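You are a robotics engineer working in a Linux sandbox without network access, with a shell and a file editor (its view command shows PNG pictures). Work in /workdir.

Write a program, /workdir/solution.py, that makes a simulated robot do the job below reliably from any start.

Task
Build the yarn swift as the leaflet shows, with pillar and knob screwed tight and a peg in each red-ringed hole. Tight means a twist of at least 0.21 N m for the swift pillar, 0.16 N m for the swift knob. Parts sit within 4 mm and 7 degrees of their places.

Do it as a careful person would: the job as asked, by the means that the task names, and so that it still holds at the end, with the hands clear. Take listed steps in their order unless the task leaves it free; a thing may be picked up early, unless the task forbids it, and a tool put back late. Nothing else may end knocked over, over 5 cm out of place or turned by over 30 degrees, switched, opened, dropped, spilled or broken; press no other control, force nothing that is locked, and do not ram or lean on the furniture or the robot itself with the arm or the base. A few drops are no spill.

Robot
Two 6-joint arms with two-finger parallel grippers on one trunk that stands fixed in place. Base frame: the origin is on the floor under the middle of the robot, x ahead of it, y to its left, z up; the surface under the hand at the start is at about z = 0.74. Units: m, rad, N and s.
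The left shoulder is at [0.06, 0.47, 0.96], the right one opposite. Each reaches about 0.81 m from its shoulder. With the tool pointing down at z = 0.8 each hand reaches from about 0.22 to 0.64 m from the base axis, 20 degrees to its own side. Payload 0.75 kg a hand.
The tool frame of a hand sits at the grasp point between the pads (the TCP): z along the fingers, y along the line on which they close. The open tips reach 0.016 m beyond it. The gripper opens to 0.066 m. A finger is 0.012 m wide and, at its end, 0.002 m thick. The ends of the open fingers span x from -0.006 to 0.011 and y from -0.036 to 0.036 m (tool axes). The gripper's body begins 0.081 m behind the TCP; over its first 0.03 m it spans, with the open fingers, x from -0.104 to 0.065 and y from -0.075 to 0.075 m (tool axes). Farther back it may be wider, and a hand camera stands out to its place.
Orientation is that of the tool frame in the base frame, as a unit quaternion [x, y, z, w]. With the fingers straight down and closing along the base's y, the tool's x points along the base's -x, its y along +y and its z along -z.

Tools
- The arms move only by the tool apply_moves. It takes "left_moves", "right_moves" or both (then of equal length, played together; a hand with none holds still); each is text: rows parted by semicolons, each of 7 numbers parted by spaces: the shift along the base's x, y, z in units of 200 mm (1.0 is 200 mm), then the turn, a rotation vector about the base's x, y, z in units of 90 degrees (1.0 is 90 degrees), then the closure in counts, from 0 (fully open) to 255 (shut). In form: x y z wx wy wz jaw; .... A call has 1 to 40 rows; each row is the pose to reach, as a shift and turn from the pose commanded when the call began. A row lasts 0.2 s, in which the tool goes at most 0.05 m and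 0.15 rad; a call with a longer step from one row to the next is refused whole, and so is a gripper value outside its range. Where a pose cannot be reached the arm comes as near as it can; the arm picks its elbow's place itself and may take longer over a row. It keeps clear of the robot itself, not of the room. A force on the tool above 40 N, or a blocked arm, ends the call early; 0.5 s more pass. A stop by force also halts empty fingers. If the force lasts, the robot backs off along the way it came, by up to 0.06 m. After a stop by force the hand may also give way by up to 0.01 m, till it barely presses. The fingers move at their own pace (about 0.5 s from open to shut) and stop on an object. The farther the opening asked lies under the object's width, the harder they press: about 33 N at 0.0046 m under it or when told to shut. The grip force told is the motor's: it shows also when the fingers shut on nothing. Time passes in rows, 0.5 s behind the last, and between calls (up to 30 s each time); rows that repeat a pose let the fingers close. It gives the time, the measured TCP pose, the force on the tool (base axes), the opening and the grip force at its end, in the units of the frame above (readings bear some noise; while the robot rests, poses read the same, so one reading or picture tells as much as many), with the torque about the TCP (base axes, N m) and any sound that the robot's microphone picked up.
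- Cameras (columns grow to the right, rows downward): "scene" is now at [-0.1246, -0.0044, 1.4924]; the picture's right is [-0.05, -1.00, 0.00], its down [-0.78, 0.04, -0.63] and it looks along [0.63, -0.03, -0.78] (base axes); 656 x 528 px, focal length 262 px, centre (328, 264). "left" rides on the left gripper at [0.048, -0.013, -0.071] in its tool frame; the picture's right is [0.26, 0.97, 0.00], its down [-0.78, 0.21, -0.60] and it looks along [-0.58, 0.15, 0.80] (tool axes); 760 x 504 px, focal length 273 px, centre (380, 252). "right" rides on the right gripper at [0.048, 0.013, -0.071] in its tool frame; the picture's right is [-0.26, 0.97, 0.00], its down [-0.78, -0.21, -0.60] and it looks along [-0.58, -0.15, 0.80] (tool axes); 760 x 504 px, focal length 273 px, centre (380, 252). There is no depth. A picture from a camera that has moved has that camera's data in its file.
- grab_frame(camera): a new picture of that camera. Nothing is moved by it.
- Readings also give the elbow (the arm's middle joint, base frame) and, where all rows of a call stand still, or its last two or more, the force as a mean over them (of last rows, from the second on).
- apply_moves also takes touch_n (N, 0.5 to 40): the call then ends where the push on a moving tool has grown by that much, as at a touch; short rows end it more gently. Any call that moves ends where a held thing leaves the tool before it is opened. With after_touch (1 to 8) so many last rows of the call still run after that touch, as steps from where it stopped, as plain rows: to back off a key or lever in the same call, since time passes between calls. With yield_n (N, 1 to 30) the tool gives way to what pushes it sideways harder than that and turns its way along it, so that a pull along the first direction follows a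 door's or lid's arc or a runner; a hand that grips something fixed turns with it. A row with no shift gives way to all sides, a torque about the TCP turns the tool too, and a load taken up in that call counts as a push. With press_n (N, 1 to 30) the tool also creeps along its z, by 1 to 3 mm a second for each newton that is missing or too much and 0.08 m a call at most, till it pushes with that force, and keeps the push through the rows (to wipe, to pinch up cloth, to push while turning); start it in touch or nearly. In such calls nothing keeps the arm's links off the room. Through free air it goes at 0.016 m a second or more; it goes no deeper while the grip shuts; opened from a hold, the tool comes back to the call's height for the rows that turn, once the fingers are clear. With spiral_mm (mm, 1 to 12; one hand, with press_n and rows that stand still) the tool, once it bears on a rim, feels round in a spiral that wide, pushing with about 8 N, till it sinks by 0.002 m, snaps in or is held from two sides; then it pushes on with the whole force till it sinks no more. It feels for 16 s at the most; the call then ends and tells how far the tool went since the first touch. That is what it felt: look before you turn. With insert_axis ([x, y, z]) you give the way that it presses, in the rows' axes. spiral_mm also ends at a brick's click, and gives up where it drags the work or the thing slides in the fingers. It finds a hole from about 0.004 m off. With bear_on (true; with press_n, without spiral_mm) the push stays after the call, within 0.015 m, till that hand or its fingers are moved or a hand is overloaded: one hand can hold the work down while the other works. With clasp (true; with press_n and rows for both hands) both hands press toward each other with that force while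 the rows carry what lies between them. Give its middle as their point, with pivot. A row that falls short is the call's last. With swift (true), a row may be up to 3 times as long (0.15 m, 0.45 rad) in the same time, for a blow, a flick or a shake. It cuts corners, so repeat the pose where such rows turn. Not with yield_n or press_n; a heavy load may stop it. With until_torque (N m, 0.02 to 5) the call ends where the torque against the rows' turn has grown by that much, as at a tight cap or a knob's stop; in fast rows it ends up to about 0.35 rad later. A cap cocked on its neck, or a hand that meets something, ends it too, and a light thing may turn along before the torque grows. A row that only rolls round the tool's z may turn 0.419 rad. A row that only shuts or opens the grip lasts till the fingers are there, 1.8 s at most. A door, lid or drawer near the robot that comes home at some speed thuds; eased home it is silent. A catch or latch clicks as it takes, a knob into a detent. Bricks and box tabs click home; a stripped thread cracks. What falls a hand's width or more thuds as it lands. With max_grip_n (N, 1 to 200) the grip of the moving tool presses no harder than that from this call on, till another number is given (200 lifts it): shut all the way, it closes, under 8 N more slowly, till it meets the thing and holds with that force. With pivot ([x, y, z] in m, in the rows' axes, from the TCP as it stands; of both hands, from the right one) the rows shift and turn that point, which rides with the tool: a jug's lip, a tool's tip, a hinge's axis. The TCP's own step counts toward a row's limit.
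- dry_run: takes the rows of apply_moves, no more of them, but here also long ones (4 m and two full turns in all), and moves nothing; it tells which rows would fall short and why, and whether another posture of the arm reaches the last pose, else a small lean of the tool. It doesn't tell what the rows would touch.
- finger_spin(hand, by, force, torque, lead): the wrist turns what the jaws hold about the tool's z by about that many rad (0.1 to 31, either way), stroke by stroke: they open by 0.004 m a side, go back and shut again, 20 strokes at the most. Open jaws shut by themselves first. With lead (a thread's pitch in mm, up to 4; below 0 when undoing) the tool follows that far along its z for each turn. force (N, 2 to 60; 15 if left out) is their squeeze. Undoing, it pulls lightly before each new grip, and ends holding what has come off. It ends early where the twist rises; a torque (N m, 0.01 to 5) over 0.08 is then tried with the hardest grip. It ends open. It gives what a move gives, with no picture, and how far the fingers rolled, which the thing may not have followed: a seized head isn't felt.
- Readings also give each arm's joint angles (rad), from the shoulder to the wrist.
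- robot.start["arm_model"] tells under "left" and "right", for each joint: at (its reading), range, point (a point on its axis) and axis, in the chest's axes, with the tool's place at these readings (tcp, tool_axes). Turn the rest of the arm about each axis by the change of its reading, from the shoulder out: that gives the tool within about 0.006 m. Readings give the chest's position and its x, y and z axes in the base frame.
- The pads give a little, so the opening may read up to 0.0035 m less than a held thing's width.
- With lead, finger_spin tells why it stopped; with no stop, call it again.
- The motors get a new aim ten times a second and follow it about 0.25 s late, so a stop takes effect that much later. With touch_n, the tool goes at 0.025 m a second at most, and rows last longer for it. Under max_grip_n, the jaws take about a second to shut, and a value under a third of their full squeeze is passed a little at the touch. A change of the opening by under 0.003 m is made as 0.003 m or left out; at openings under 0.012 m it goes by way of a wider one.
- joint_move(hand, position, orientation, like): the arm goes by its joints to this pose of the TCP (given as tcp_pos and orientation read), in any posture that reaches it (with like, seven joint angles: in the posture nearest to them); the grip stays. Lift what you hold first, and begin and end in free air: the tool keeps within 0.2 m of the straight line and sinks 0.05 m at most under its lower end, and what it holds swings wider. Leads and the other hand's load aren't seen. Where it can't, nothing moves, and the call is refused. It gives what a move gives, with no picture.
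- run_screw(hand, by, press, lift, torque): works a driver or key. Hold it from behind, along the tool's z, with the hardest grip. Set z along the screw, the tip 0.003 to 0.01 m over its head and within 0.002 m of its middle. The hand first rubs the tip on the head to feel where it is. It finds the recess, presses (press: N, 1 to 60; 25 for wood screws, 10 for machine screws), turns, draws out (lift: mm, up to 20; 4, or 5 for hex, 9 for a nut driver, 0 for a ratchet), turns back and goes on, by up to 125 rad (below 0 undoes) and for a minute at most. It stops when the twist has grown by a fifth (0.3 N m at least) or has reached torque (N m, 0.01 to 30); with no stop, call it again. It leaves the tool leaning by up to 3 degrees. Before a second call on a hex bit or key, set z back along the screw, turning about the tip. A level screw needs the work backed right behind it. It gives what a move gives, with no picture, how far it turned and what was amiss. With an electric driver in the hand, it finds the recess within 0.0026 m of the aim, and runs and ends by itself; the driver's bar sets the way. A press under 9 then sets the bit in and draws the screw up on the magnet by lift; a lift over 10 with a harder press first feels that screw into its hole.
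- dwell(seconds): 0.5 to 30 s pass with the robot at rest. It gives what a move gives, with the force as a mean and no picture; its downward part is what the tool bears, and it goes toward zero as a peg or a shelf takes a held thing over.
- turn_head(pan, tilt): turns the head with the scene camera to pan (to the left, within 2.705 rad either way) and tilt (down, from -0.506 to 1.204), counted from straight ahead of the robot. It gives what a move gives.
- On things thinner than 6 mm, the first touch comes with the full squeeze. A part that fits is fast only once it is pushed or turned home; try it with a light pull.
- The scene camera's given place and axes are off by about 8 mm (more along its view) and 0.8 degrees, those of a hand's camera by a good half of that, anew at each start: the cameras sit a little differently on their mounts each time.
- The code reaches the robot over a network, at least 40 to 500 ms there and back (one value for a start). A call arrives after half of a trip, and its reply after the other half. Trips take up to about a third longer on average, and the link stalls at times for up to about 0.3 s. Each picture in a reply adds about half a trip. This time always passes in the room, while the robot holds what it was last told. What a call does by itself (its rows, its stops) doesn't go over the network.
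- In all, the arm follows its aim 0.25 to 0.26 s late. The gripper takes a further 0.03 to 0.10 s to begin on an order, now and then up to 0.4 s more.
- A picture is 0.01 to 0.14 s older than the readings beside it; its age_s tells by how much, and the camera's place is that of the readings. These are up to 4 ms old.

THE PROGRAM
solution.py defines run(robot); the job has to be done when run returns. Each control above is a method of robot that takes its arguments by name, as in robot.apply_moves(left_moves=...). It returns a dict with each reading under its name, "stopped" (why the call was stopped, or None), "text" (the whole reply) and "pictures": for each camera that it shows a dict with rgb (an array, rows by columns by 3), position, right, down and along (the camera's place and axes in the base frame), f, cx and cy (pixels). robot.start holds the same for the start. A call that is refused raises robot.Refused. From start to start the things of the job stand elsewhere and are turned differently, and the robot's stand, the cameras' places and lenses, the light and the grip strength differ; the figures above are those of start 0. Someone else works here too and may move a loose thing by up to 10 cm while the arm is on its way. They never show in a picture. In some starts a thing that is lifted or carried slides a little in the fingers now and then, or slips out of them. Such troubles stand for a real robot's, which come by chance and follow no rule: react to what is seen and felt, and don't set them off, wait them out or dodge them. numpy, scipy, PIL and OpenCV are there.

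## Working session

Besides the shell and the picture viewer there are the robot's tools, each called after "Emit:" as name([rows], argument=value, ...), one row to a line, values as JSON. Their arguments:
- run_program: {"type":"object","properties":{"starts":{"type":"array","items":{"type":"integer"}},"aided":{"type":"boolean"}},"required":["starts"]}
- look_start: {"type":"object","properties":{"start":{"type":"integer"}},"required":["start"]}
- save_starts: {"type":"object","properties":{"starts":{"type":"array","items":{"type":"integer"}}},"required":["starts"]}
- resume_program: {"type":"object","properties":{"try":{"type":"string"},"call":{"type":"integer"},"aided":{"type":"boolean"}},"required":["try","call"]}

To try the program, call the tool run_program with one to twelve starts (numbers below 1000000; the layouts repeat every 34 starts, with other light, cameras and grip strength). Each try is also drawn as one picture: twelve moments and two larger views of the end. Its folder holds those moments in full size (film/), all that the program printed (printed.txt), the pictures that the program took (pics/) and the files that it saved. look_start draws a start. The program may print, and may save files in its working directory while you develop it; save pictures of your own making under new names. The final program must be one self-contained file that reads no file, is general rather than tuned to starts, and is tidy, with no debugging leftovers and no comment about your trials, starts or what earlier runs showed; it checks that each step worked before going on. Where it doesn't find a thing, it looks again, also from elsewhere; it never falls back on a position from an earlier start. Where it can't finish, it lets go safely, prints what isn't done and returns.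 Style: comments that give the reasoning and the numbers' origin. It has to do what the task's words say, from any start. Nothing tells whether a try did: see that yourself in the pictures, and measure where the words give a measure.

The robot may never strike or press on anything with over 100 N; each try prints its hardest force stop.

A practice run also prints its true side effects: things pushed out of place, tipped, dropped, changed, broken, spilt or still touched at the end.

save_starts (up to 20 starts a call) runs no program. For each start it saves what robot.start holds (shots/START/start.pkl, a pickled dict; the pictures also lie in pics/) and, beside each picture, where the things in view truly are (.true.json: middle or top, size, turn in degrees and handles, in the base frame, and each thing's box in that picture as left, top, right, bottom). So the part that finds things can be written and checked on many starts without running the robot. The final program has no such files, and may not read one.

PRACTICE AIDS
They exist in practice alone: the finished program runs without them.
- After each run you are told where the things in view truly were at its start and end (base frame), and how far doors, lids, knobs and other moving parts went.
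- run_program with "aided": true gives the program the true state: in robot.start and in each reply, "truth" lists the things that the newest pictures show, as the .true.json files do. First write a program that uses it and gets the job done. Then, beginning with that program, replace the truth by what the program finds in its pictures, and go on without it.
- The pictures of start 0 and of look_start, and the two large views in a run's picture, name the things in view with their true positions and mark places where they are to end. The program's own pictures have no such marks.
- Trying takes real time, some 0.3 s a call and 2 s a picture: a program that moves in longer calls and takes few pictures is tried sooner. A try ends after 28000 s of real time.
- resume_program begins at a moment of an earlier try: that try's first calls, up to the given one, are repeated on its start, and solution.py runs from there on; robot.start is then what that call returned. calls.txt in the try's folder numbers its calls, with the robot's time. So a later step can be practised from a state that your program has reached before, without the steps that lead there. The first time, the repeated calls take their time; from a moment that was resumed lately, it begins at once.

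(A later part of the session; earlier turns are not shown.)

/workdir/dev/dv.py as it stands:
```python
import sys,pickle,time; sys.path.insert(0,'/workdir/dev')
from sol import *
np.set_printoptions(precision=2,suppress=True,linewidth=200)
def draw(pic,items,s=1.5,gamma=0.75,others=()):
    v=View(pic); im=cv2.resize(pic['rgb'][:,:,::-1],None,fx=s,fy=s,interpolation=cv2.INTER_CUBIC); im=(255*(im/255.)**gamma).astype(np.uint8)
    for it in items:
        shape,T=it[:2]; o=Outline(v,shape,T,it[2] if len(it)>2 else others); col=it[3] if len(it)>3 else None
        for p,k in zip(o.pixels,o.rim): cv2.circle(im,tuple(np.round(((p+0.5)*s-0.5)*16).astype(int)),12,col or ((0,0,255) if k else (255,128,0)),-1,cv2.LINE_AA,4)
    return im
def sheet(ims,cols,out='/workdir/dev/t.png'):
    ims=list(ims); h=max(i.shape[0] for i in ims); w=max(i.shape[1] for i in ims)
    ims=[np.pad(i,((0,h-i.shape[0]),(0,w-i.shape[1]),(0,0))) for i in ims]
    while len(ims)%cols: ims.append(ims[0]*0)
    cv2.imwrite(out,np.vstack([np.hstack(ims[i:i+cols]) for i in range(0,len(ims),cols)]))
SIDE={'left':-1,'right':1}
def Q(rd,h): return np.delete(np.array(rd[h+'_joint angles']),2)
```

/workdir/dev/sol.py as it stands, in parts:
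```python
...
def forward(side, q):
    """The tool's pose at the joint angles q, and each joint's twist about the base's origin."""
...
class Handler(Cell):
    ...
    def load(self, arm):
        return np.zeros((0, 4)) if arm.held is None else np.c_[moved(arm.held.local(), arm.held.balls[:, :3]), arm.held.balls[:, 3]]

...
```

View /workdir/dev/t.png

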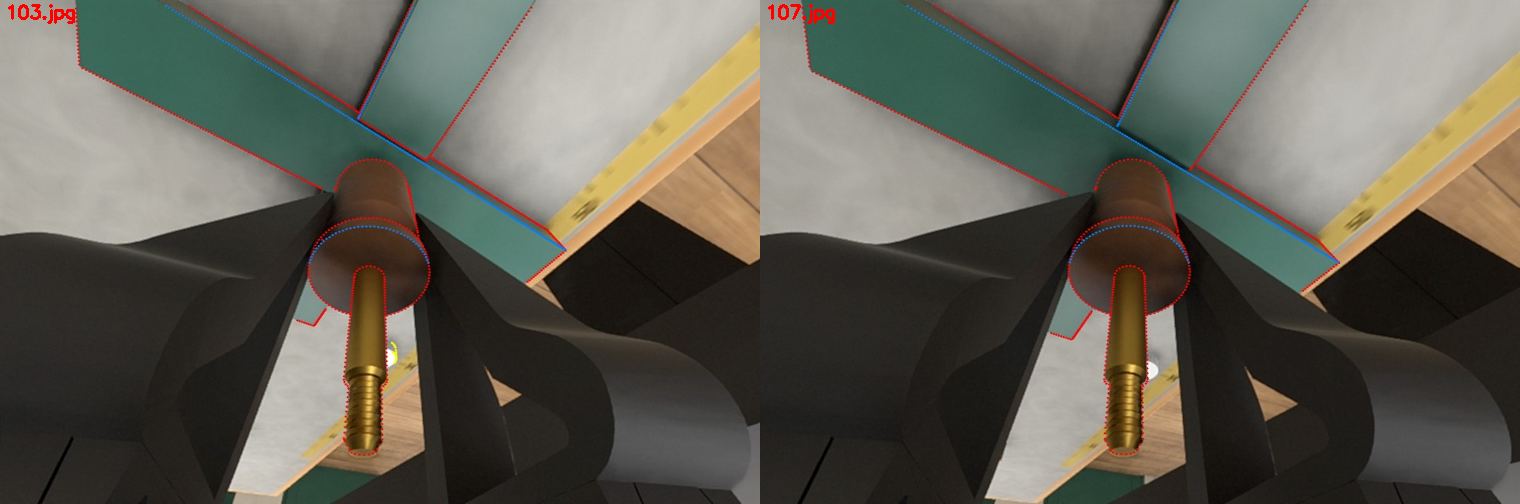

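Emit:
resume_program(try="runs/017_start5", call=112, aided=true)

```text
start 5: the program crashed; ended at 261 s after 54 calls; force stops 0; side effects: none; picture: runs/018_start5/film.png
truly, at the start (base frame, m): studded swift foot middle [0.387, -0.013, 0.757], turned 89.0 degrees; cross foot middle [0.462, -0.479, 0.751], turned 20.0 degrees; bearing ring middle [0.302, 0.141, 0.744], turned 3.0 degrees; swift arm middle [0.434, -0.327, 0.749], turned 2.0 degrees; swift arm middle [0.472, -0.384, 0.749], turned 0.0 degrees; yarn peg middle [0.4, 0.383, 0.793], turned -68.0 degrees; yarn peg middle [0.419, 0.336, 0.793], turned -68.0 degrees; yarn peg middle [0.437, 0.29, 0.793], turned -68.0 degrees; yarn peg middle [0.456, 0.243, 0.793], turned -68.0 degrees; swift pillar middle [0.306, 0.346, 0.756], turned -113.0 degrees; swift knob middle [0.454, 0.146, 0.752], turned -117.0 degrees; peg block middle [0.428, 0.313, 0.75], turned -68.0 degrees; leaflet middle [0.692, 0.068, 0.873], turned -84.0 degrees
truly, at the end (base frame, m): studded swift foot middle [0.348, 0.005, 0.757], turned 27.0 degrees; cross foot middle [0.348, 0.005, 0.751], turned 118.0 degrees; bearing ring middle [0.302, 0.141, 0.744], turned 3.0 degrees; swift arm middle [0.434, -0.327, 0.749], turned 2.0 degrees; swift arm middle [0.472, -0.384, 0.749], turned 0.0 degrees; swift pillar middle [0.348, 0.005, 0.807], turned -17.0 degrees; swift knob middle [0.454, 0.146, 0.752], turned -117.0 degrees; leaflet middle [0.692, 0.068, 0.873], turned -84.0 degrees; peg block middle [0.428, 0.313, 0.75], turned -68.0 degrees
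40 tcp [400.7   0.7 791.1] miss None lead [ 25.  11.  10.  14.  10. -14.] F [1.5, 2.8, 10.8] T [-0.16, -0.44, 0.14] w 0.0242
  turn l #155 t=242 tcp [391.6  -5.8 790.4] miss None lead [ 9. 10.  9.  2. 11. -8.] F [4.1, -4.5, 10.4] T [0.01, -0.13, 0.09] w 0.0242
   truth studded swift foot [0.382, 0.001, 0.757] 53.0 0 [0.74, 0.774]
   truth swift pillar [0.382, 0.001, 0.807] 100.0 0 [0.762, 0.851]
open l #158 t=245 tcp [391.8  -6.1 790.7] miss None lead [  0. -29. -16.   2.   6.   4.] F [1.8, -2.8, -0.9] T [0.0, -0.04, -0.02] w 0.046
back l #160 t=250 tcp [389.6 -11.3 803.6] miss None lead [  6. -41.  -7.   1.   1.  -6.] F [4.7, -6.8, -2.4] T [0.07, 0.02, 0.07] w 0.046
shut l #161 t=252 tcp [389.4 -11.5 803.9] miss None lead [  5. -41.  -7.   3.   1.  -6.] F [5.0, -7.6, 1.4] T [0.08, 0.14, 0.01] w 0.0286
press l #162 t=253 tcp [389.5 -11.4 800.7] miss None lead [ 1. 26. 13.  1. 11.  1.] F [-1.1, 1.4, 18.0] T [-0.14, -0.05, 0.01] w 0.0286
  turn l #163 t=255 tcp [392.6 -12.  800. ] miss None lead [ 5. 23. 16.  1. 20. -8.] F [5.9, -8.4, 15.2] T [-0.02, 0.03, 0.12] w 0.0286
  turn l #164 t=256 tcp [386.8  -8.7 792.5] miss None lead [  1.  11.  15.  -1.   2. -17.] F [0.6, -2.4, 12.5] T [-0.08, 0.0, 0.28] w 0.0286
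  turn l #165 t=258 tcp [394.5   2.  783.2] miss None lead [18. -1.  4. 11.  4. -8.] F [3.7, -1.6, 9.6] T [-0.34, -0.42, 0.28] w 0.0226
   !! call 166 apply_moves stopped in row 4 (left hand): the held thing left the tool; the commanded pose is now the measured one {'stopped in row 4 (left hand)': 'the held thing left the tool; the commanded pose is now the measured one'}
Traceback (most recent call last):
  File "solution.py", line 5, in run
    try: go(robot)
         ~~^^^^^^^
  File "solution.py", line 18, in go
    a.play([a.command+np.r_[0,0,0,0,0,1.4*a.side]]); state(a,None,'  turn')
    ~~~~~~^^^^^^^^^^^^^^^^^^^^^^^^^^^^^^^^^^^^^^^^^
  File "/workdir/dev/sol.py", line 717, in play
    self.check_arrival()
    ~~~~~~~~~~~~~~~~~~^^
  File "/workdir/dev/sol.py", line 701, in check_arrival
    raise Trouble(f"the {self.name} arm did not get there: {self.reply['stopped'] or 'out of reach'}")
sol.Trouble: the left arm did not get there: stopped in row 4 (left hand): the held thing left the tool; the commanded pose is now the measured one
```

```bash
cd /workdir; head -56 runs/018_start5/printed.txt | cut -c1-150 | sed 's/miss None //'
```

```text
open l #114 t=173 tcp [389.6 -11.5 802.1] lead [ -0. -22. -16.  -0.   9.   3.] F [3.9, -5.3, -0.4] T [0.03, 0.04, 0.04] w 0.0465
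back l #116 t=178 tcp [389.6 -10.3 799.4] lead [  6. -36. -13.  -1.   7.  -1.] F [3.6, -4.1, -1.9] T [-0.02, 0.0, 0.02] w 0.0465
shut l #117 t=180 tcp [389.3 -10.4 799.6] lead [  5. -36. -13.  -1.   6.  -1.] F [3.8, -5.7, 0.2] T [-0.05, 0.0, 0.02] w 0.0286
press l #118 t=182 tcp [388.4  -9.3 796.7] lead [-0. 34.  7.  0. 12. -0.] F [2.5, -4.0, 21.4] T [0.02, 0.04, 0.02] w 0.0286
  turn l #119 t=183 tcp [388.9  -9.6 796.4] lead [ 0. 26. 22.  1.  2. -5.] F [2.6, -4.2, 19.7] T [-0.16, -0.21, 0.04] w 0.0286
  turn l #120 t=185 tcp [388.8 -10.2 796.3] lead [ -0.  24.  25.   0.   1. -13.] F [4.0, -6.5, 18.9] T [0.07, 0.03, 0.07] w 0.0286
  turn l #121 t=186 tcp [388.  -10.1 795.9] lead [ -1.  29.  15.  -0.   9. -10.] F [2.5, -4.7, 20.3] T [-0.02, -0.19, 0.04] w 0.0286
  turn l #122 t=188 tcp [388.   -9.6 795.8] lead [ -1.  28.  16.  -0.   5. -10.] F [-1.7, 1.6, 18.1] T [-0.22, -0.07, 0.04] w 0.0286
   truth studded swift foot [0.388, -0.01, 0.757] 75.0 0 [0.74, 0.774]
   truth swift pillar [0.388, -0.01, 0.81] -65.0 0 [0.766, 0.855]
open l #125 t=191 tcp [388.4  -9.7 797.3] lead [  0. -23. -14.   0.   3.   5.] F [1.7, -1.5, -0.6] T [0.09, 0.07, -0.02] w 0.0465
back l #127 t=196 tcp [389.4 -10.  799.3] lead [  0. -42.  -5.   2.   0.  -5.] F [4.0, -5.8, -1.3] T [-0.08, 0.0, 0.04] w 0.0465
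shut l #128 t=198 tcp [388.6 -10.  799.9] lead [ -0. -38. -12.   1.   3.  -1.] F [5.2, -8.6, 0.0] T [-0.01, -0.02, 0.02] w 0.0286
press l #129 t=200 tcp [388.1  -9.4 797.1] lead [ 0. 30. 11.  2. 13. -2.] F [1.4, -0.9, 18.2] T [-0.04, -0.02, 0.04] w 0.0286
  turn l #130 t=201 tcp [386.9  -8.6 795.7] lead [ 0. 24. 17. -1.  2. -9.] F [-2.6, 4.3, 18.0] T [-0.52, -0.33, 0.11] w 0.0286
  turn l #131 t=203 tcp [387.1  -6.8 795.2] lead [  2.  22.  20.   0.  -6. -11.] F [-2.3, 4.7, 19.0] T [-0.1, -0.08, 0.06] w 0.0286
  turn l #132 t=204 tcp [389.2  -7.1 795.3] lead [ 2. 23. 20.  7.  1. -9.] F [1.9, -2.5, 18.7] T [-0.21, -0.26, 0.1] w 0.0286
  turn l #133 t=206 tcp [388.9  -8.5 794.7] lead [  3.  21.  20.  -0.   6. -11.] F [4.0, -5.1, 16.2] T [-0.06, 0.03, 0.06] w 0.0286
   truth studded swift foot [0.388, -0.008, 0.757] 75.0 0 [0.74, 0.774]
   truth swift pillar [0.388, -0.008, 0.808] 10.0 0 [0.764, 0.853]
open l #136 t=209 tcp [388.9  -8.9 797. ] lead [  0. -24. -14.   1.   3.   2.] F [1.4, -0.9, -0.2] T [0.04, 0.04, 0.0] w 0.0465
back l #138 t=214 tcp [387.3  -8.9 798.3] lead [  5. -47.  -4.   1.  -8.  -1.] F [0.9, 0.3, -2.6] T [-0.06, -0.01, 0.04] w 0.0465
shut l #139 t=216 tcp [387.1  -9.5 800.6] lead [  4. -38. -13.   1.  -1.   1.] F [-2.3, 4.0, 0.7] T [-0.07, -0.02, 0.09] w 0.0283
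press l #140 t=218 tcp [387.2  -9.7 797.6] lead [-0. 27. 11.  2. 14. -2.] F [2.2, -2.5, 17.3] T [-0.07, -0.07, 0.02] w 0.0286
  turn l #141 t=219 tcp [383.7  -8.2 795.3] lead [ -2.  21.  15.  -3.  -2. -11.] F [-2.1, 4.1, 19.3] T [-0.12, -0.16, 0.07] w 0.0286
  turn l #142 t=221 tcp [384.8  -4.4 794.6] lead [  2.  22.   9.   2.  -8. -16.] F [-3.3, 6.3, 19.4] T [-0.08, -0.03, 0.06] w 0.0286
  turn l #143 t=222 tcp [388.7  -4.7 793.7] lead [  5.  17.  16.   7.  -1. -13.] F [3.4, -4.1, 17.4] T [0.18, 0.03, 0.08] w 0.0286
  turn l #144 t=224 tcp [388.5  -8.1 793.7] lead [  2.  20.  11.   5.  17. -15.] F [2.6, -4.0, 13.9] T [0.02, -0.22, 0.08] w 0.0286
   truth studded swift foot [0.386, -0.007, 0.757] 75.0 0 [0.74, 0.774]
   truth swift pillar [0.386, -0.007, 0.808] 48.0 0 [0.763, 0.852]
open l #147 t=227 tcp [389.2  -8.9 794.3] lead [ -0. -30. -13.   3.   6.   4.] F [5.0, -5.4, 0.1] T [0.03, 0.03, -0.04] w 0.0465
back l #149 t=232 tcp [389.  -10.6 801. ] lead [  6. -40. -21.   3.   7.  -6.] F [0.7, 0.8, -2.6] T [-0.05, -0.07, 0.03] w 0.0465
shut l #150 t=234 tcp [389.5 -12.1 803.8] lead [  5. -40. -13.   2.   4.  -6.] F [3.7, -5.1, 0.1] T [0.0, 0.03, 0.0] w 0.0278
press l #151 t=235 tcp [388.5 -12.  799.6] lead [-1. 22. 17.  2.  8. -1.] F [3.8, -7.0, 18.3] T [0.11, 0.09, 0.0] w 0.0276
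  turn l #152 t=237 tcp [378.3 -11.  793.8] lead [-12.  14.  13.  -7. -12. -10.] F [-5.6, 5.3, 15.6] T [-0.27, -0.27, 0.1] w 0.025
  turn l #153 t=238 tcp [390.2   0.2 792. ] lead [ 12.  14.   6.   5. -16. -11.] F [-0.1, 3.1, 17.5] T [-0.09, 0.12, 0.08] w 0.0242
  turn l #154 t=240 tcp [400.7   0.7 791.1] lead [ 25.  11.  10.  14.  10. -14.] F [1.5, 2.8, 10.8] T [-0.16, -0.44, 0.14] w 0.0242
  turn l #155 t=242 tcp [391.6  -5.8 790.4] lead [ 9. 10.  9.  2. 11. -8.] F [4.1, -4.5, 10.4] T [0.01, -0.13, 0.09] w 0.0242
   truth studded swift foot [0.382, 0.001, 0.757] 53.0 0 [0.74, 0.774]
   truth swift pillar [0.382, 0.001, 0.807] 100.0 0 [0.762, 0.851]
open l #158 t=245 tcp [391.8  -6.1 790.7] lead [  0. -29. -16.   2.   6.   4.] F [1.8, -2.8, -0.9] T [0.0, -0.04, -0.02] w 0.046
back l #160 t=250 tcp [389.6 -11.3 803.6] lead [  6. -41.  -7.   1.   1.  -6.] F [4.7, -6.8, -2.4] T [0.07, 0.02, 0.07] w 0.046
shut l #161 t=252 tcp [389.4 -11.5 803.9] lead [  5. -41.  -7.   3.   1.  -6.] F [5.0, -7.6, 1.4] T [0.08, 0.14, 0.01] w 0.0286
press l #162 t=253 tcp [389.5 -11.4 800.7] lead [ 1. 26. 13.  1. 11.  1.] F [-1.1, 1.4, 18.0] T [-0.14, -0.05, 0.01] w 0.0286
  turn l #163 t=255 tcp [392.6 -12.  800. ] lead [ 5. 23. 16.  1. 20. -8.] F [5.9, -8.4, 15.2] T [-0.02, 0.03, 0.12] w 0.0286
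  turn l #164 t=256 tcp [386.8  -8.7 792.5] lead [  1.  11.  15.  -1.   2. -17.] F [0.6, -2.4, 12.5] T [-0.08, 0.0, 0.28] w 0.0286
  turn l #165 t=258 tcp [394.5   2.  783.2] lead [18. -1.  4. 11.  4. -8.] F [3.7, -1.6, 9.6] T [-0.34, -0.42, 0.28] w 0.0226
   !! call 166 apply_moves stopped in row 4 (left hand): the held thing left the tool; the commanded pose is now the measured one {'stopped in row 4 (
Traceback (most recent call last):
  File "solution.py", line 5, in run
    try: go(robot)
         ~~^^^^^^^
```

```bash
cd /workdir/dev; export OMP_NUM_THREADS=1; cat > t16.py <<'E'
from dv import *
import re
rows=[]
for run in ('018_start5','015_start5','016_start5'):
    s,log=pickle.load(open('../runs/%s/rec.pkl'%run,'rb'))
    n0=112 if run.startswith('018') else 0
    for l in open('../runs/%s/printed.txt'%run):
        m=re.search(r' ([lr]) #(\d+) .*lead \[(.*?)\]',l)
        if not m: continue
        h={'l':'left','r':'right'}[m[1]]; r=log[int(m[2])-n0-1][2]
        if h+'_joint angles' not in r: continue
        q=Q(r,h); T,tw=forward(SIDE[h],q); F=np.array(r[h+'_wrist_force']); M=np.array(r[h+'_torque'])
        tau=tw.T@np.r_[F,M+np.cross(T[:3,3],F)]
        rows.append((np.array(m[3].split(),float),tau,h))
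L=np.array([r[0] for r in rows if r[2]=='left']); U=np.array([r[1] for r in rows if r[2]=='left'])
for j in range(6):
    k,b=np.polyfit(L[:,j]/1000,U[:,j],1); print(j,'k %.1f b %.2f res %.3f'%(k,b,np.std(U[:,j]-k*L[:,j]/1000-b)))
for r in rows[:12]+rows[-4:]: print(r)
E
python3 t16.py
```

```text
0 k -70.5 b -0.03 res 0.257
1 k -173.6 b -6.52 res 1.210
2 k -163.6 b -3.10 res 1.247
3 k -42.8 b 0.01 res 0.119
4 k -68.0 b -0.37 res 0.761
5 k -6.8 b 0.02 res 0.052
(array([ -0., -22., -16.,  -0.,   9.,   3.]), array([-0.2 , -0.75, -1.51, -0.03, -1.27,  0.04]), 'left')
(array([  6., -36., -13.,  -1.,   7.,  -1.]), array([-0.42,  0.23, -0.86, -0.12, -1.1 ,  0.02]), 'left')
(array([  5., -36., -13.,  -1.,   6.,  -1.]), array([ 0.01, -1.25, -1.88,  0.04, -1.41,  0.02]), 'left')
(array([-0., 34.,  7.,  0., 12., -0.]), array([  0.08, -13.19,  -7.49,   0.06,  -0.92,   0.02]), 'left')
(array([ 0., 26., 22.,  1.,  2., -5.]), array([  0.08, -12.54,  -7.32,  -0.04,  -1.23,   0.04]), 'left')
(array([ -0.,  24.,  25.,   0.,   1., -13.]), array([  0.12, -12.2 ,  -7.46,   0.06,  -1.45,   0.07]), 'left')
(array([ -1.,  29.,  15.,  -0.,   9., -10.]), array([  0.28, -12.82,  -7.47,  -0.03,  -1.18,   0.04]), 'left')
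(array([ -1.,  28.,  16.,  -0.,   5., -10.]), array([  0.26, -10.39,  -4.93,   0.17,   0.24,   0.04]), 'left')
(array([  0., -23., -14.,   0.,   3.,   5.]), array([-0.31,  0.11, -0.28, -0.11, -0.33, -0.02]), 'left')
(array([  0., -42.,  -5.,   2.,   0.,  -5.]), array([-0.07, -0.43, -1.51,  0.04, -1.47,  0.04]), 'left')
(array([ -0., -38., -12.,   1.,   3.,  -1.]), array([ 0.28, -1.62, -2.63,  0.09, -2.03,  0.02]), 'left')
(array([ 0., 30., 11.,  2., 13., -2.]), array([ -0.42, -10.9 ,  -5.8 ,  -0.12,  -0.36,   0.04]), 'left')
(array([ 21., -10.,  -5.,   2.,  -2.,  -4.]), array([-1.32, -1.81, -0.31, -0.29,  0.72,  0.03]), 'right')
(array([ 21.,  29.,  10.,   9., -14.,   6.]), array([ -2.09, -10.57,  -3.69,  -0.7 ,   1.92,  -0.05]), 'right')
(array([  1., -26.,  -1.,   1.,   0.,   1.]), array([-0.06,  0.06, -0.97,  0.06, -0.83, -0.01]), 'right')
(array([  1., -12.,  -1.,  -3.,  -4.,   1.]), array([-0.2 , -0.62, -0.38,  0.08,  0.03,  0.05]), 'right')
```

```bash
cd /workdir; ls; ls src dev runs; wc -l src/* dev/*.py
```

```text
dev
pics
runs
shots
solution.py
src
start0
dev:
__pycache__
build.py
cams.pkl
colors.py
cp_a.pkl
cp_b.pkl
cp_c.pkl
cp_d.pkl
cp_e.pkl
dv.py
ex.py
fing.pkl
hook.py
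k0.py
keep.pkl
lib0.py
m0.png
m1.png
m2.png
mont.py
off.py
res.pkl
sk.py
sol.py
t.png
t1.py
t10.py
t11.py
t12.py
t13.py
t14.py
t15.py
t16.py
t2.py
t3.py
t4.py
t5.py
t6.py
t7.py
t8.py
t9.py
tile.py
top.py
v0.py
x_pillar.py

runs:
002_start1
004_start0
005_start5
006_start5
007_start5
008_start30
009_start5
010_start5
011_start5
012_start5
013_start5
014_start5
015_start5
016_start5
017_start5
018_start5

src:
10_geometry.py
20_shapes.py
30_vision.py
40_arm.py
45_parts.py
50_cell.py
60_plan.py
70_skills.py
75_fit.py
   141 src/10_geometry.py
   156 src/20_shapes.py
   304 src/30_vision.py
   169 src/40_arm.py
    68 src/45_parts.py
    69 src/50_cell.py
   106 src/60_plan.py
   102 src/70_skills.py
    33 src/75_fit.py
     3 dev/build.py
     2 dev/colors.py
    16 dev/dv.py
    23 dev/ex.py
    81 dev/hook.py
    49 dev/k0.py
    28 dev/lib0.py
    10 dev/mont.py
    16 dev/off.py
    34 dev/sk.py
  1148 dev/sol.py
    20 dev/t1.py
    52 dev/t10.py
    19 dev/t11.py
    18 dev/t12.py
    42 dev/t13.py
    13 dev/t14.py
    13 dev/t15.py
    18 dev/t16.py
    23 dev/t2.py
    42 dev/t3.py
    24 dev/t4.py
    32 dev/t5.py
    23 dev/t6.py
    37 dev/t7.py
    24 dev/t8.py
     9 dev/t9.py
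     9 dev/tile.py
    15 dev/top.py
   131 dev/v0.py
    24 dev/x_pillar.py
  3146 total
```

```bash
cd /workdir; cat src/00* src/10* src/20*
```

```text
import functools
import itertools
from dataclasses import dataclass

import cv2
import numpy as np
from scipy.spatial import ConvexHull
from scipy.spatial.transform import Rotation

MM, DEG = 1e-3, np.pi / 180
X, Y, Z = np.eye(3)
TABLE = 0.74  # height of the table top, from the task
inv, norm = np.linalg.inv, np.linalg.norm


class Trouble(Exception):
    """A step did not come off; the text says what was seen."""


# ---------------------------------------------------------------- poses
# A pose is a 4 x 4 matrix; a twist is a small shift followed by a rotation vector.

def pose(place=(0, 0, 0), turn=(0, 0, 0)):
    T = np.eye(4)
    T[:3, :3] = cv2.Rodrigues(np.array(turn, float))[0]
    T[:3, 3] = place
    return T


def turned(axis, angle):
    return pose(turn=axis * angle)


def raised(T, height):
    return pose(Z * height) @ T


def nudge(twist):
    return pose(twist[:3], twist[3:])


def twist_of(T):
    return np.r_[T[:3, 3], Rotation.from_matrix(T[:3, :3]).as_rotvec()]


def step_between(A, B):
    """Shift and turn from A to B along the base's axes, as apply_moves counts them."""
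    return np.r_[B[:3, 3] - A[:3, 3], twist_of(B @ inv(A))[3:]]


def moved(T, points):
    return points @ np.swapaxes(T[..., :3, :3], -1, -2) + (T[:3, 3] if T.ndim == 2 else T[:, None, :3, 3])


def adjoint(T):
    """Takes a twist in T's own axes to one about the origin of the axes that T is given in."""
    A = np.zeros((6, 6))
    A[:3, :3] = A[3:, 3:] = T[:3, :3]
    A[:3, 3:] = np.cross(T[:3, 3], T[:3, :3].T).T
    return A


def unit(v):
    return v / (norm(v, axis=-1, keepdims=True) + 1e-12)


def ramp(value, zero, one):
    return np.clip((value - zero) / (one - zero), 0, 1)


def spread(shift, turn):
    """Six standard deviations from millimetres and degrees, one for all axes or one for each."""
    return np.r_[np.ones(3) * shift * MM, np.ones(3) * turn * DEG]


def heading(direction):
    return np.arctan2(direction[1], direction[0])


def wrapped(angle, period=2 * np.pi):
    return (angle + period / 2) % period - period / 2


# ---------------------------------------------------------------- the arms' geometry
# Lengths and ranges are those of robot.start["arm_model"]. Six of the seven listed joints move:
# base, shoulder, elbow, forearm roll, wrist pitch and tool roll. The right arm's side is +1.

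UPPER_ARM, FOREARM, HAND_LENGTH, CRANK = 0.3058, 0.300, 0.200, 0.1965


def shoulder(side):
    return np.array([0.06, -0.47 * side, 0.96])


def forward(side, q):
    """The tool's pose at the joint angles q, and each joint's twist about the base's origin."""
    T, twists = pose(shoulder(side)), []
    for axis, angle, length in ((side * Z, q[0], 0), (Y, q[1] + CRANK, UPPER_ARM), (Y, q[2] - CRANK, FOREARM),
                                (side * Z, q[3], 0), (Y, q[4], HAND_LENGTH), (side * Z, q[5], 0)):
        twists.append(np.r_[T[:3, 3], T[:3, :3] @ axis])
        T = T @ turned(axis, angle) @ pose(Z * length)
    points, axes = np.split(np.array(twists), 2, axis=1)
    return T, np.c_[np.cross(points, axes), axes].T


def linkage(side, q):
    """The tool's poses and the elbow's places for a stack of joint angles."""
    upper, fore = (Rotation.from_euler("ZY", np.c_[side * q[:, 0], pitch]) for pitch in (q[:, 1] + CRANK, q[:, 1] + q[:, 2]))
    hand = fore * Rotation.from_euler("ZYZ", q[:, 3:] * [side, 1, side])
    elbow = shoulder(side) + upper.apply(UPPER_ARM * Z)
    T = np.tile(np.eye(4), (len(q), 1, 1))
    T[:, :3, :3], T[:, :3, 3] = hand.as_matrix(), elbow + fore.apply(FOREARM * Z) + hand.apply(HAND_LENGTH * Z)
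    return T, elbow


def backward(side, T):
    """Both sets of joint angles, wrist up and wrist down, for a stack of tool poses.

    Out of reach, the elbow comes out straight."""
    wrist = T[:, :3, 3] - HAND_LENGTH * T[:, :3, 2] - shoulder(side)
    span = norm(wrist, axis=1)
    bend = np.arccos(np.clip((span ** 2 - UPPER_ARM ** 2 - FOREARM ** 2) / (2 * UPPER_ARM * FOREARM), -1, 1))
    lean = np.arccos(wrist[:, 2] / span) - np.arctan2(FOREARM * np.sin(bend), UPPER_ARM + FOREARM * np.cos(bend))
    yaw = np.arctan2(wrist[:, 1], wrist[:, 0])
    R = np.swapaxes(Rotation.from_euler("ZY", np.c_[yaw, lean + bend]).as_matrix(), 1, 2) @ T[:, :3, :3]
    return np.array([np.c_[side * yaw, lean - CRANK, bend + CRANK, side * np.arctan2(flip * R[:, 1, 2], flip * R[:, 0, 2]),
                           flip * np.arccos(np.clip(R[:, 2, 2], -1, 1)),
                           side * np.arctan2(flip * R[:, 2, 1], -flip * R[:, 2, 0])] for flip in (1, -1)])


def near_angles(side, T, like):
    """The joint angles for each of the poses that are nearest to `like`, without a turn of the roll joints."""
    apart = wrapped(backward(side, T) - like)
    return like + apart[abs(apart).sum(2).argmin(0), np.arange(len(T))]


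def tool_pose(place, yaw=0.0, lean=0.0):
    """Fingers down, leaning toward `yaw` by `lean`; the hand's camera is on the side away from `yaw`."""
    return pose(place, Z * yaw) @ turned(Y, np.pi - lean)


# ---------------------------------------------------------------- shapes
# Sizes are in millimetres, measured in close pictures of the parts and of the fingers.

GREEN, PALE, BROWN, BRASS, WHITE, ORANGE, BLACK = range(7)
SMOOTH, CREASE, MARK = range(3)


def circle(radius, centre, count=32):
    angles = np.arange(count) * 2 * np.pi / count
    radius *= 1 + (np.pi / count) ** 2 / 3  # so that the polygon's mean radius is the one asked for
    return np.c_[radius * np.cos(angles), radius * np.sin(angles), 0 * angles] + centre


def rectangle(x0, x1, y0, y1, z):
    return np.array([(x0, y0, z), (x1, y0, z), (x1, y1, z), (x0, y1, z)], float)


class Shape:
    """Edges to be matched with pictures, and convex solids that hide things and may be bumped into."""

    def __init__(self, paint):
        self.paint = paint
        self.edges = np.zeros((0, 14))  # both ends, both faces' normals, kind, paint
        self.corners, self.planes = [], []

    def add_edges(self, a, b, left, right, kind=None, paint=None):
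        a, b, left, right = (v.reshape(-1, 3) for v in np.broadcast_arrays(a, b, left, right))
        kinds = np.where(np.sum(left * right, 1) < 0.5, CREASE, SMOOTH) if kind is None else np.full(len(a), kind)
        rows = np.c_[a * MM, b * MM, left, right, kinds, np.full(len(a), self.paint if paint is None else paint)]
        convex = np.sum(np.cross(left, right) * (b - a), 1) > 1e-9
        self.edges = np.vstack([self.edges, rows[convex | (kinds == MARK)]])
        return self

    def loft(self, rings, paint=None):
        """A closed surface through rings of points, each counter-clockwise about the way to the next."""
        rings = np.array(rings, float)
        ahead = np.roll(rings, -1, 1)
        sides = unit(np.cross(ahead[1:] - rings[:-1], rings[1:] - ahead[:-1]))
        cap = np.broadcast_to(unit(np.cross(rings[0], ahead[0]).sum(0)), sides[:1].shape)
        faces = np.concatenate([-cap, sides, cap])
        self.add_edges(rings[:-1], rings[1:], np.roll(sides, 1, 1), sides, paint=paint)
        return self.add_edges(rings, ahead, faces[1:], faces[:-1], paint=paint)

    def solid(self, *rings):
        self.corners.append(np.vstack(rings) * MM)
        self.planes.append(np.unique(ConvexHull(self.corners[-1]).equations.round(7), axis=0))
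        points = np.vstack(self.corners)
        self.centre = (points.min(0) + points.max(0)) / 2
        self.radius = norm(points - self.centre, axis=1).max()
        return self

    def box(self, x0, x1, y0, y1, z0, z1):
        return self.solid(rectangle(x0, x1, y0, y1, z0), rectangle(x0, x1, y0, y1, z1))

    def lathe(self, profile, paint=None):
        """A turned part from its (radius, height) outline."""
        for piece in zip(profile, profile[1:]):
            if piece[1][1] > piece[0][1]:
                self.solid(*(circle(r * 0.985, Z * z, 12) for r, z in piece))
        return self.loft([circle(r, Z * z) for r, z in profile], paint)

    def mark(self, radius, centre, normal=Z):
        ring = circle(radius, centre, 20)[::int(normal[2])]
        return self.add_edges(ring, np.roll(ring, -1, 0), normal, normal, MARK)

    def hides(self, points, eye, margin):
        """Which points the solids, grown by the margin, hide from the eye; all in the shape's own axes."""
        hidden = np.zeros(len(points), bool)
        for planes in self.planes:
            height = points @ planes[:, :3].T + planes[:, 3] - margin
            rate = (eye - points) @ planes[:, :3].T + 1e-15
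            crossing = -height / rate
            hidden |= np.where(rate > 0, crossing, 1).min(1) > np.where(rate < 0, crossing, 0).max(1)
        return hidden

    def balls(self):
        """Points over the surface, a centimetre or so apart, as balls of no radius."""
        points = np.vstack([np.linspace(edge[:3], edge[3:6], 2 + int(norm(edge[3:6] - edge[:3]) / 0.012))
                            for edge in self.edges[self.edges[:, 12] != MARK]])
        points = points[np.unique(np.round(points / 0.009), axis=0, return_index=True)[1]]
        return np.c_[points, np.zeros(len(points))]

    def distance(self, points):
        """A lower bound of each point's distance from the shape, negative inside."""
        return np.min([(points @ planes[:, :3].T + planes[:, 3]).max(-1) for planes in self.planes], 0)


def notched_bar(paint, length, width, height, notch_up, play, chamfer):
    end, wall = length / 2, width / 2 + play
    half = [(end, 0), (end, height), (wall + chamfer, height), (wall, height - chamfer), (wall, height / 2)]
    outline = half + [(-x, z) for x, z in half[::-1]]
    if not notch_up:
        outline = [(x, height - z) for x, z in outline[::-1]]
    bar = Shape(paint).loft([[(x, y, z) for x, z in outline] for y in (width / 2, -width / 2)])
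    floor = 0 if notch_up else height / 2
    bar.box(-end, end, -width / 2, width / 2, floor, floor + height / 2)
    for x0, x1 in ((-end, -wall - chamfer / 2), (wall + chamfer / 2, end)):
        bar.box(x0, x1, -width / 2, width / 2, 0, height)
    return bar


def swift_arm(notch_up):
    arm = notched_bar(PALE, 320, 30, 18, notch_up, 0.4, 1.5).mark(4.4, (0, 0, 9 if notch_up else 18))
    for sign in (-1, 1):
        for x in (85, 114, 143):
            arm.mark(5.1, (sign * x, 0, 18))
        arm.mark(11.3, (sign * 114, 0, 18))
    return arm


# A finger's sections (x from, x to, inner y, outer y, z) in the tool's axes, with y counted from its pad.
FINGER = np.array([(-1.6, 8.4, 0, 1.55, 14.7), (-12, 14.5, 2.8, 14.7, -15.3), (-20.7, 19.6, 5.2, 25.6, -40.3),
                   (-28, 32, 4, 26, -53), (-28, 32, 4, 26, -62), (-22, 29, 4, 26, -78)])


def finger_rings(sections, sign, width):
    return [rectangle(x0, x1, *sorted(sign * (y + width / MM / 2) for y in (y0, y1)), z) for x0, x1, y0, y1, z in sections]


def fingers_shape(width):
    """Both fingers at this opening. Only the straight edges of the tips are matched with pictures."""
    fingers = Shape(BLACK)
    for sign in (-1, 1):
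        rings = finger_rings(FINGER, sign, width)
        fingers.loft(rings[1::-1]).solid(*rings[:3]).solid(*rings[2:])
    fingers.edges = fingers.edges[fingers.edges[:, 5] > 0]
    fingers.edges[:, 12] = SMOOTH
    return fingers


@functools.lru_cache(maxsize=200)
def hand_balls(side, width):
    """Balls (x, y, z, radius) that cover the hand: fingers, rail, camera, the block opposite it, motor and wrist."""
    heights = (14.7, 7, -2, -12, -22, -32, -43, -55, -67)
    sections = np.array([np.interp(-np.array(heights), -FINGER[:, 4], column) for column in FINGER.T]).T
    rings = np.array([finger_rings(sections, sign, width) for sign in (-1, 1)])
    points = np.concatenate([rings, (rings + np.roll(rings, 1, 2))[:, :, 1::2] / 2], 2).reshape(-1, 3)
    body = ([(x, y, -88, 14) for x in (-10, 10) for y in range(-64, 65, 16)]
            + [(54, 13 * side, -83, 15), (35, 10 * side, -87, 8), (-55, 0, -122, 22), (-8, 0, -115, 38)]
            + [(x, y, -118, 24) for x in (-98, -78) for y in (-10, 10)] + [(0, 0, z, 45) for z in (-160, -200)])
    return np.vstack([np.c_[points, 0 * points[:, 0]], body]) * MM


STUDDED_FOOT = notched_bar(GREEN, 240, 36, 22, True, 0.5, 2).lathe([(3, 11), (3, 33), (2, 34)], BRASS)
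CROSS_FOOT = notched_bar(GREEN, 240, 36, 22, False, 0.5, 2).mark(3.8, (0, 0, 22))
LOWER_ARM, UPPER_ARM_BAR = swift_arm(True), swift_arm(False)
PILLAR = (Shape(BROWN).lathe([(15, 0), (15, 34), (11, 40), (16, 46), (16, 50)])
          .lathe([(4, 50), (4, 78), (3, 79), (3, 87.5), (2, 89)], BRASS))
RING = Shape(WHITE).lathe([(17, 0), (17, 9)]).mark(4.3, (0, 0, 9))
KNOB = Shape(BROWN).lathe([(13, 0), (13, 12), (14, 17), (11.5, 21), (5, 24)])
PEG = Shape(BROWN).lathe([(4.8, 0), (4.8, 16), (7.5, 16), (7.5, 60), (6, 77), (9, 88), (9, 94), (5, 99)])
BLOCK = Shape(ORANGE).loft([rectangle(-100, 100, -30, 30, z) for z in (0, 20)]).box(-100, 100, -30, 30, 0, 20)
LEAFLET = Shape(WHITE).loft([[(x, -96, 0), (x, 96, 0), (x, 0, 265)] for x in (-210, 210)]).solid(
    rectangle(-210, 210, -96, 96, 0), rectangle(-210, 210, -3, 3, 265))

cat: 'src/00*': No such file or directory
```

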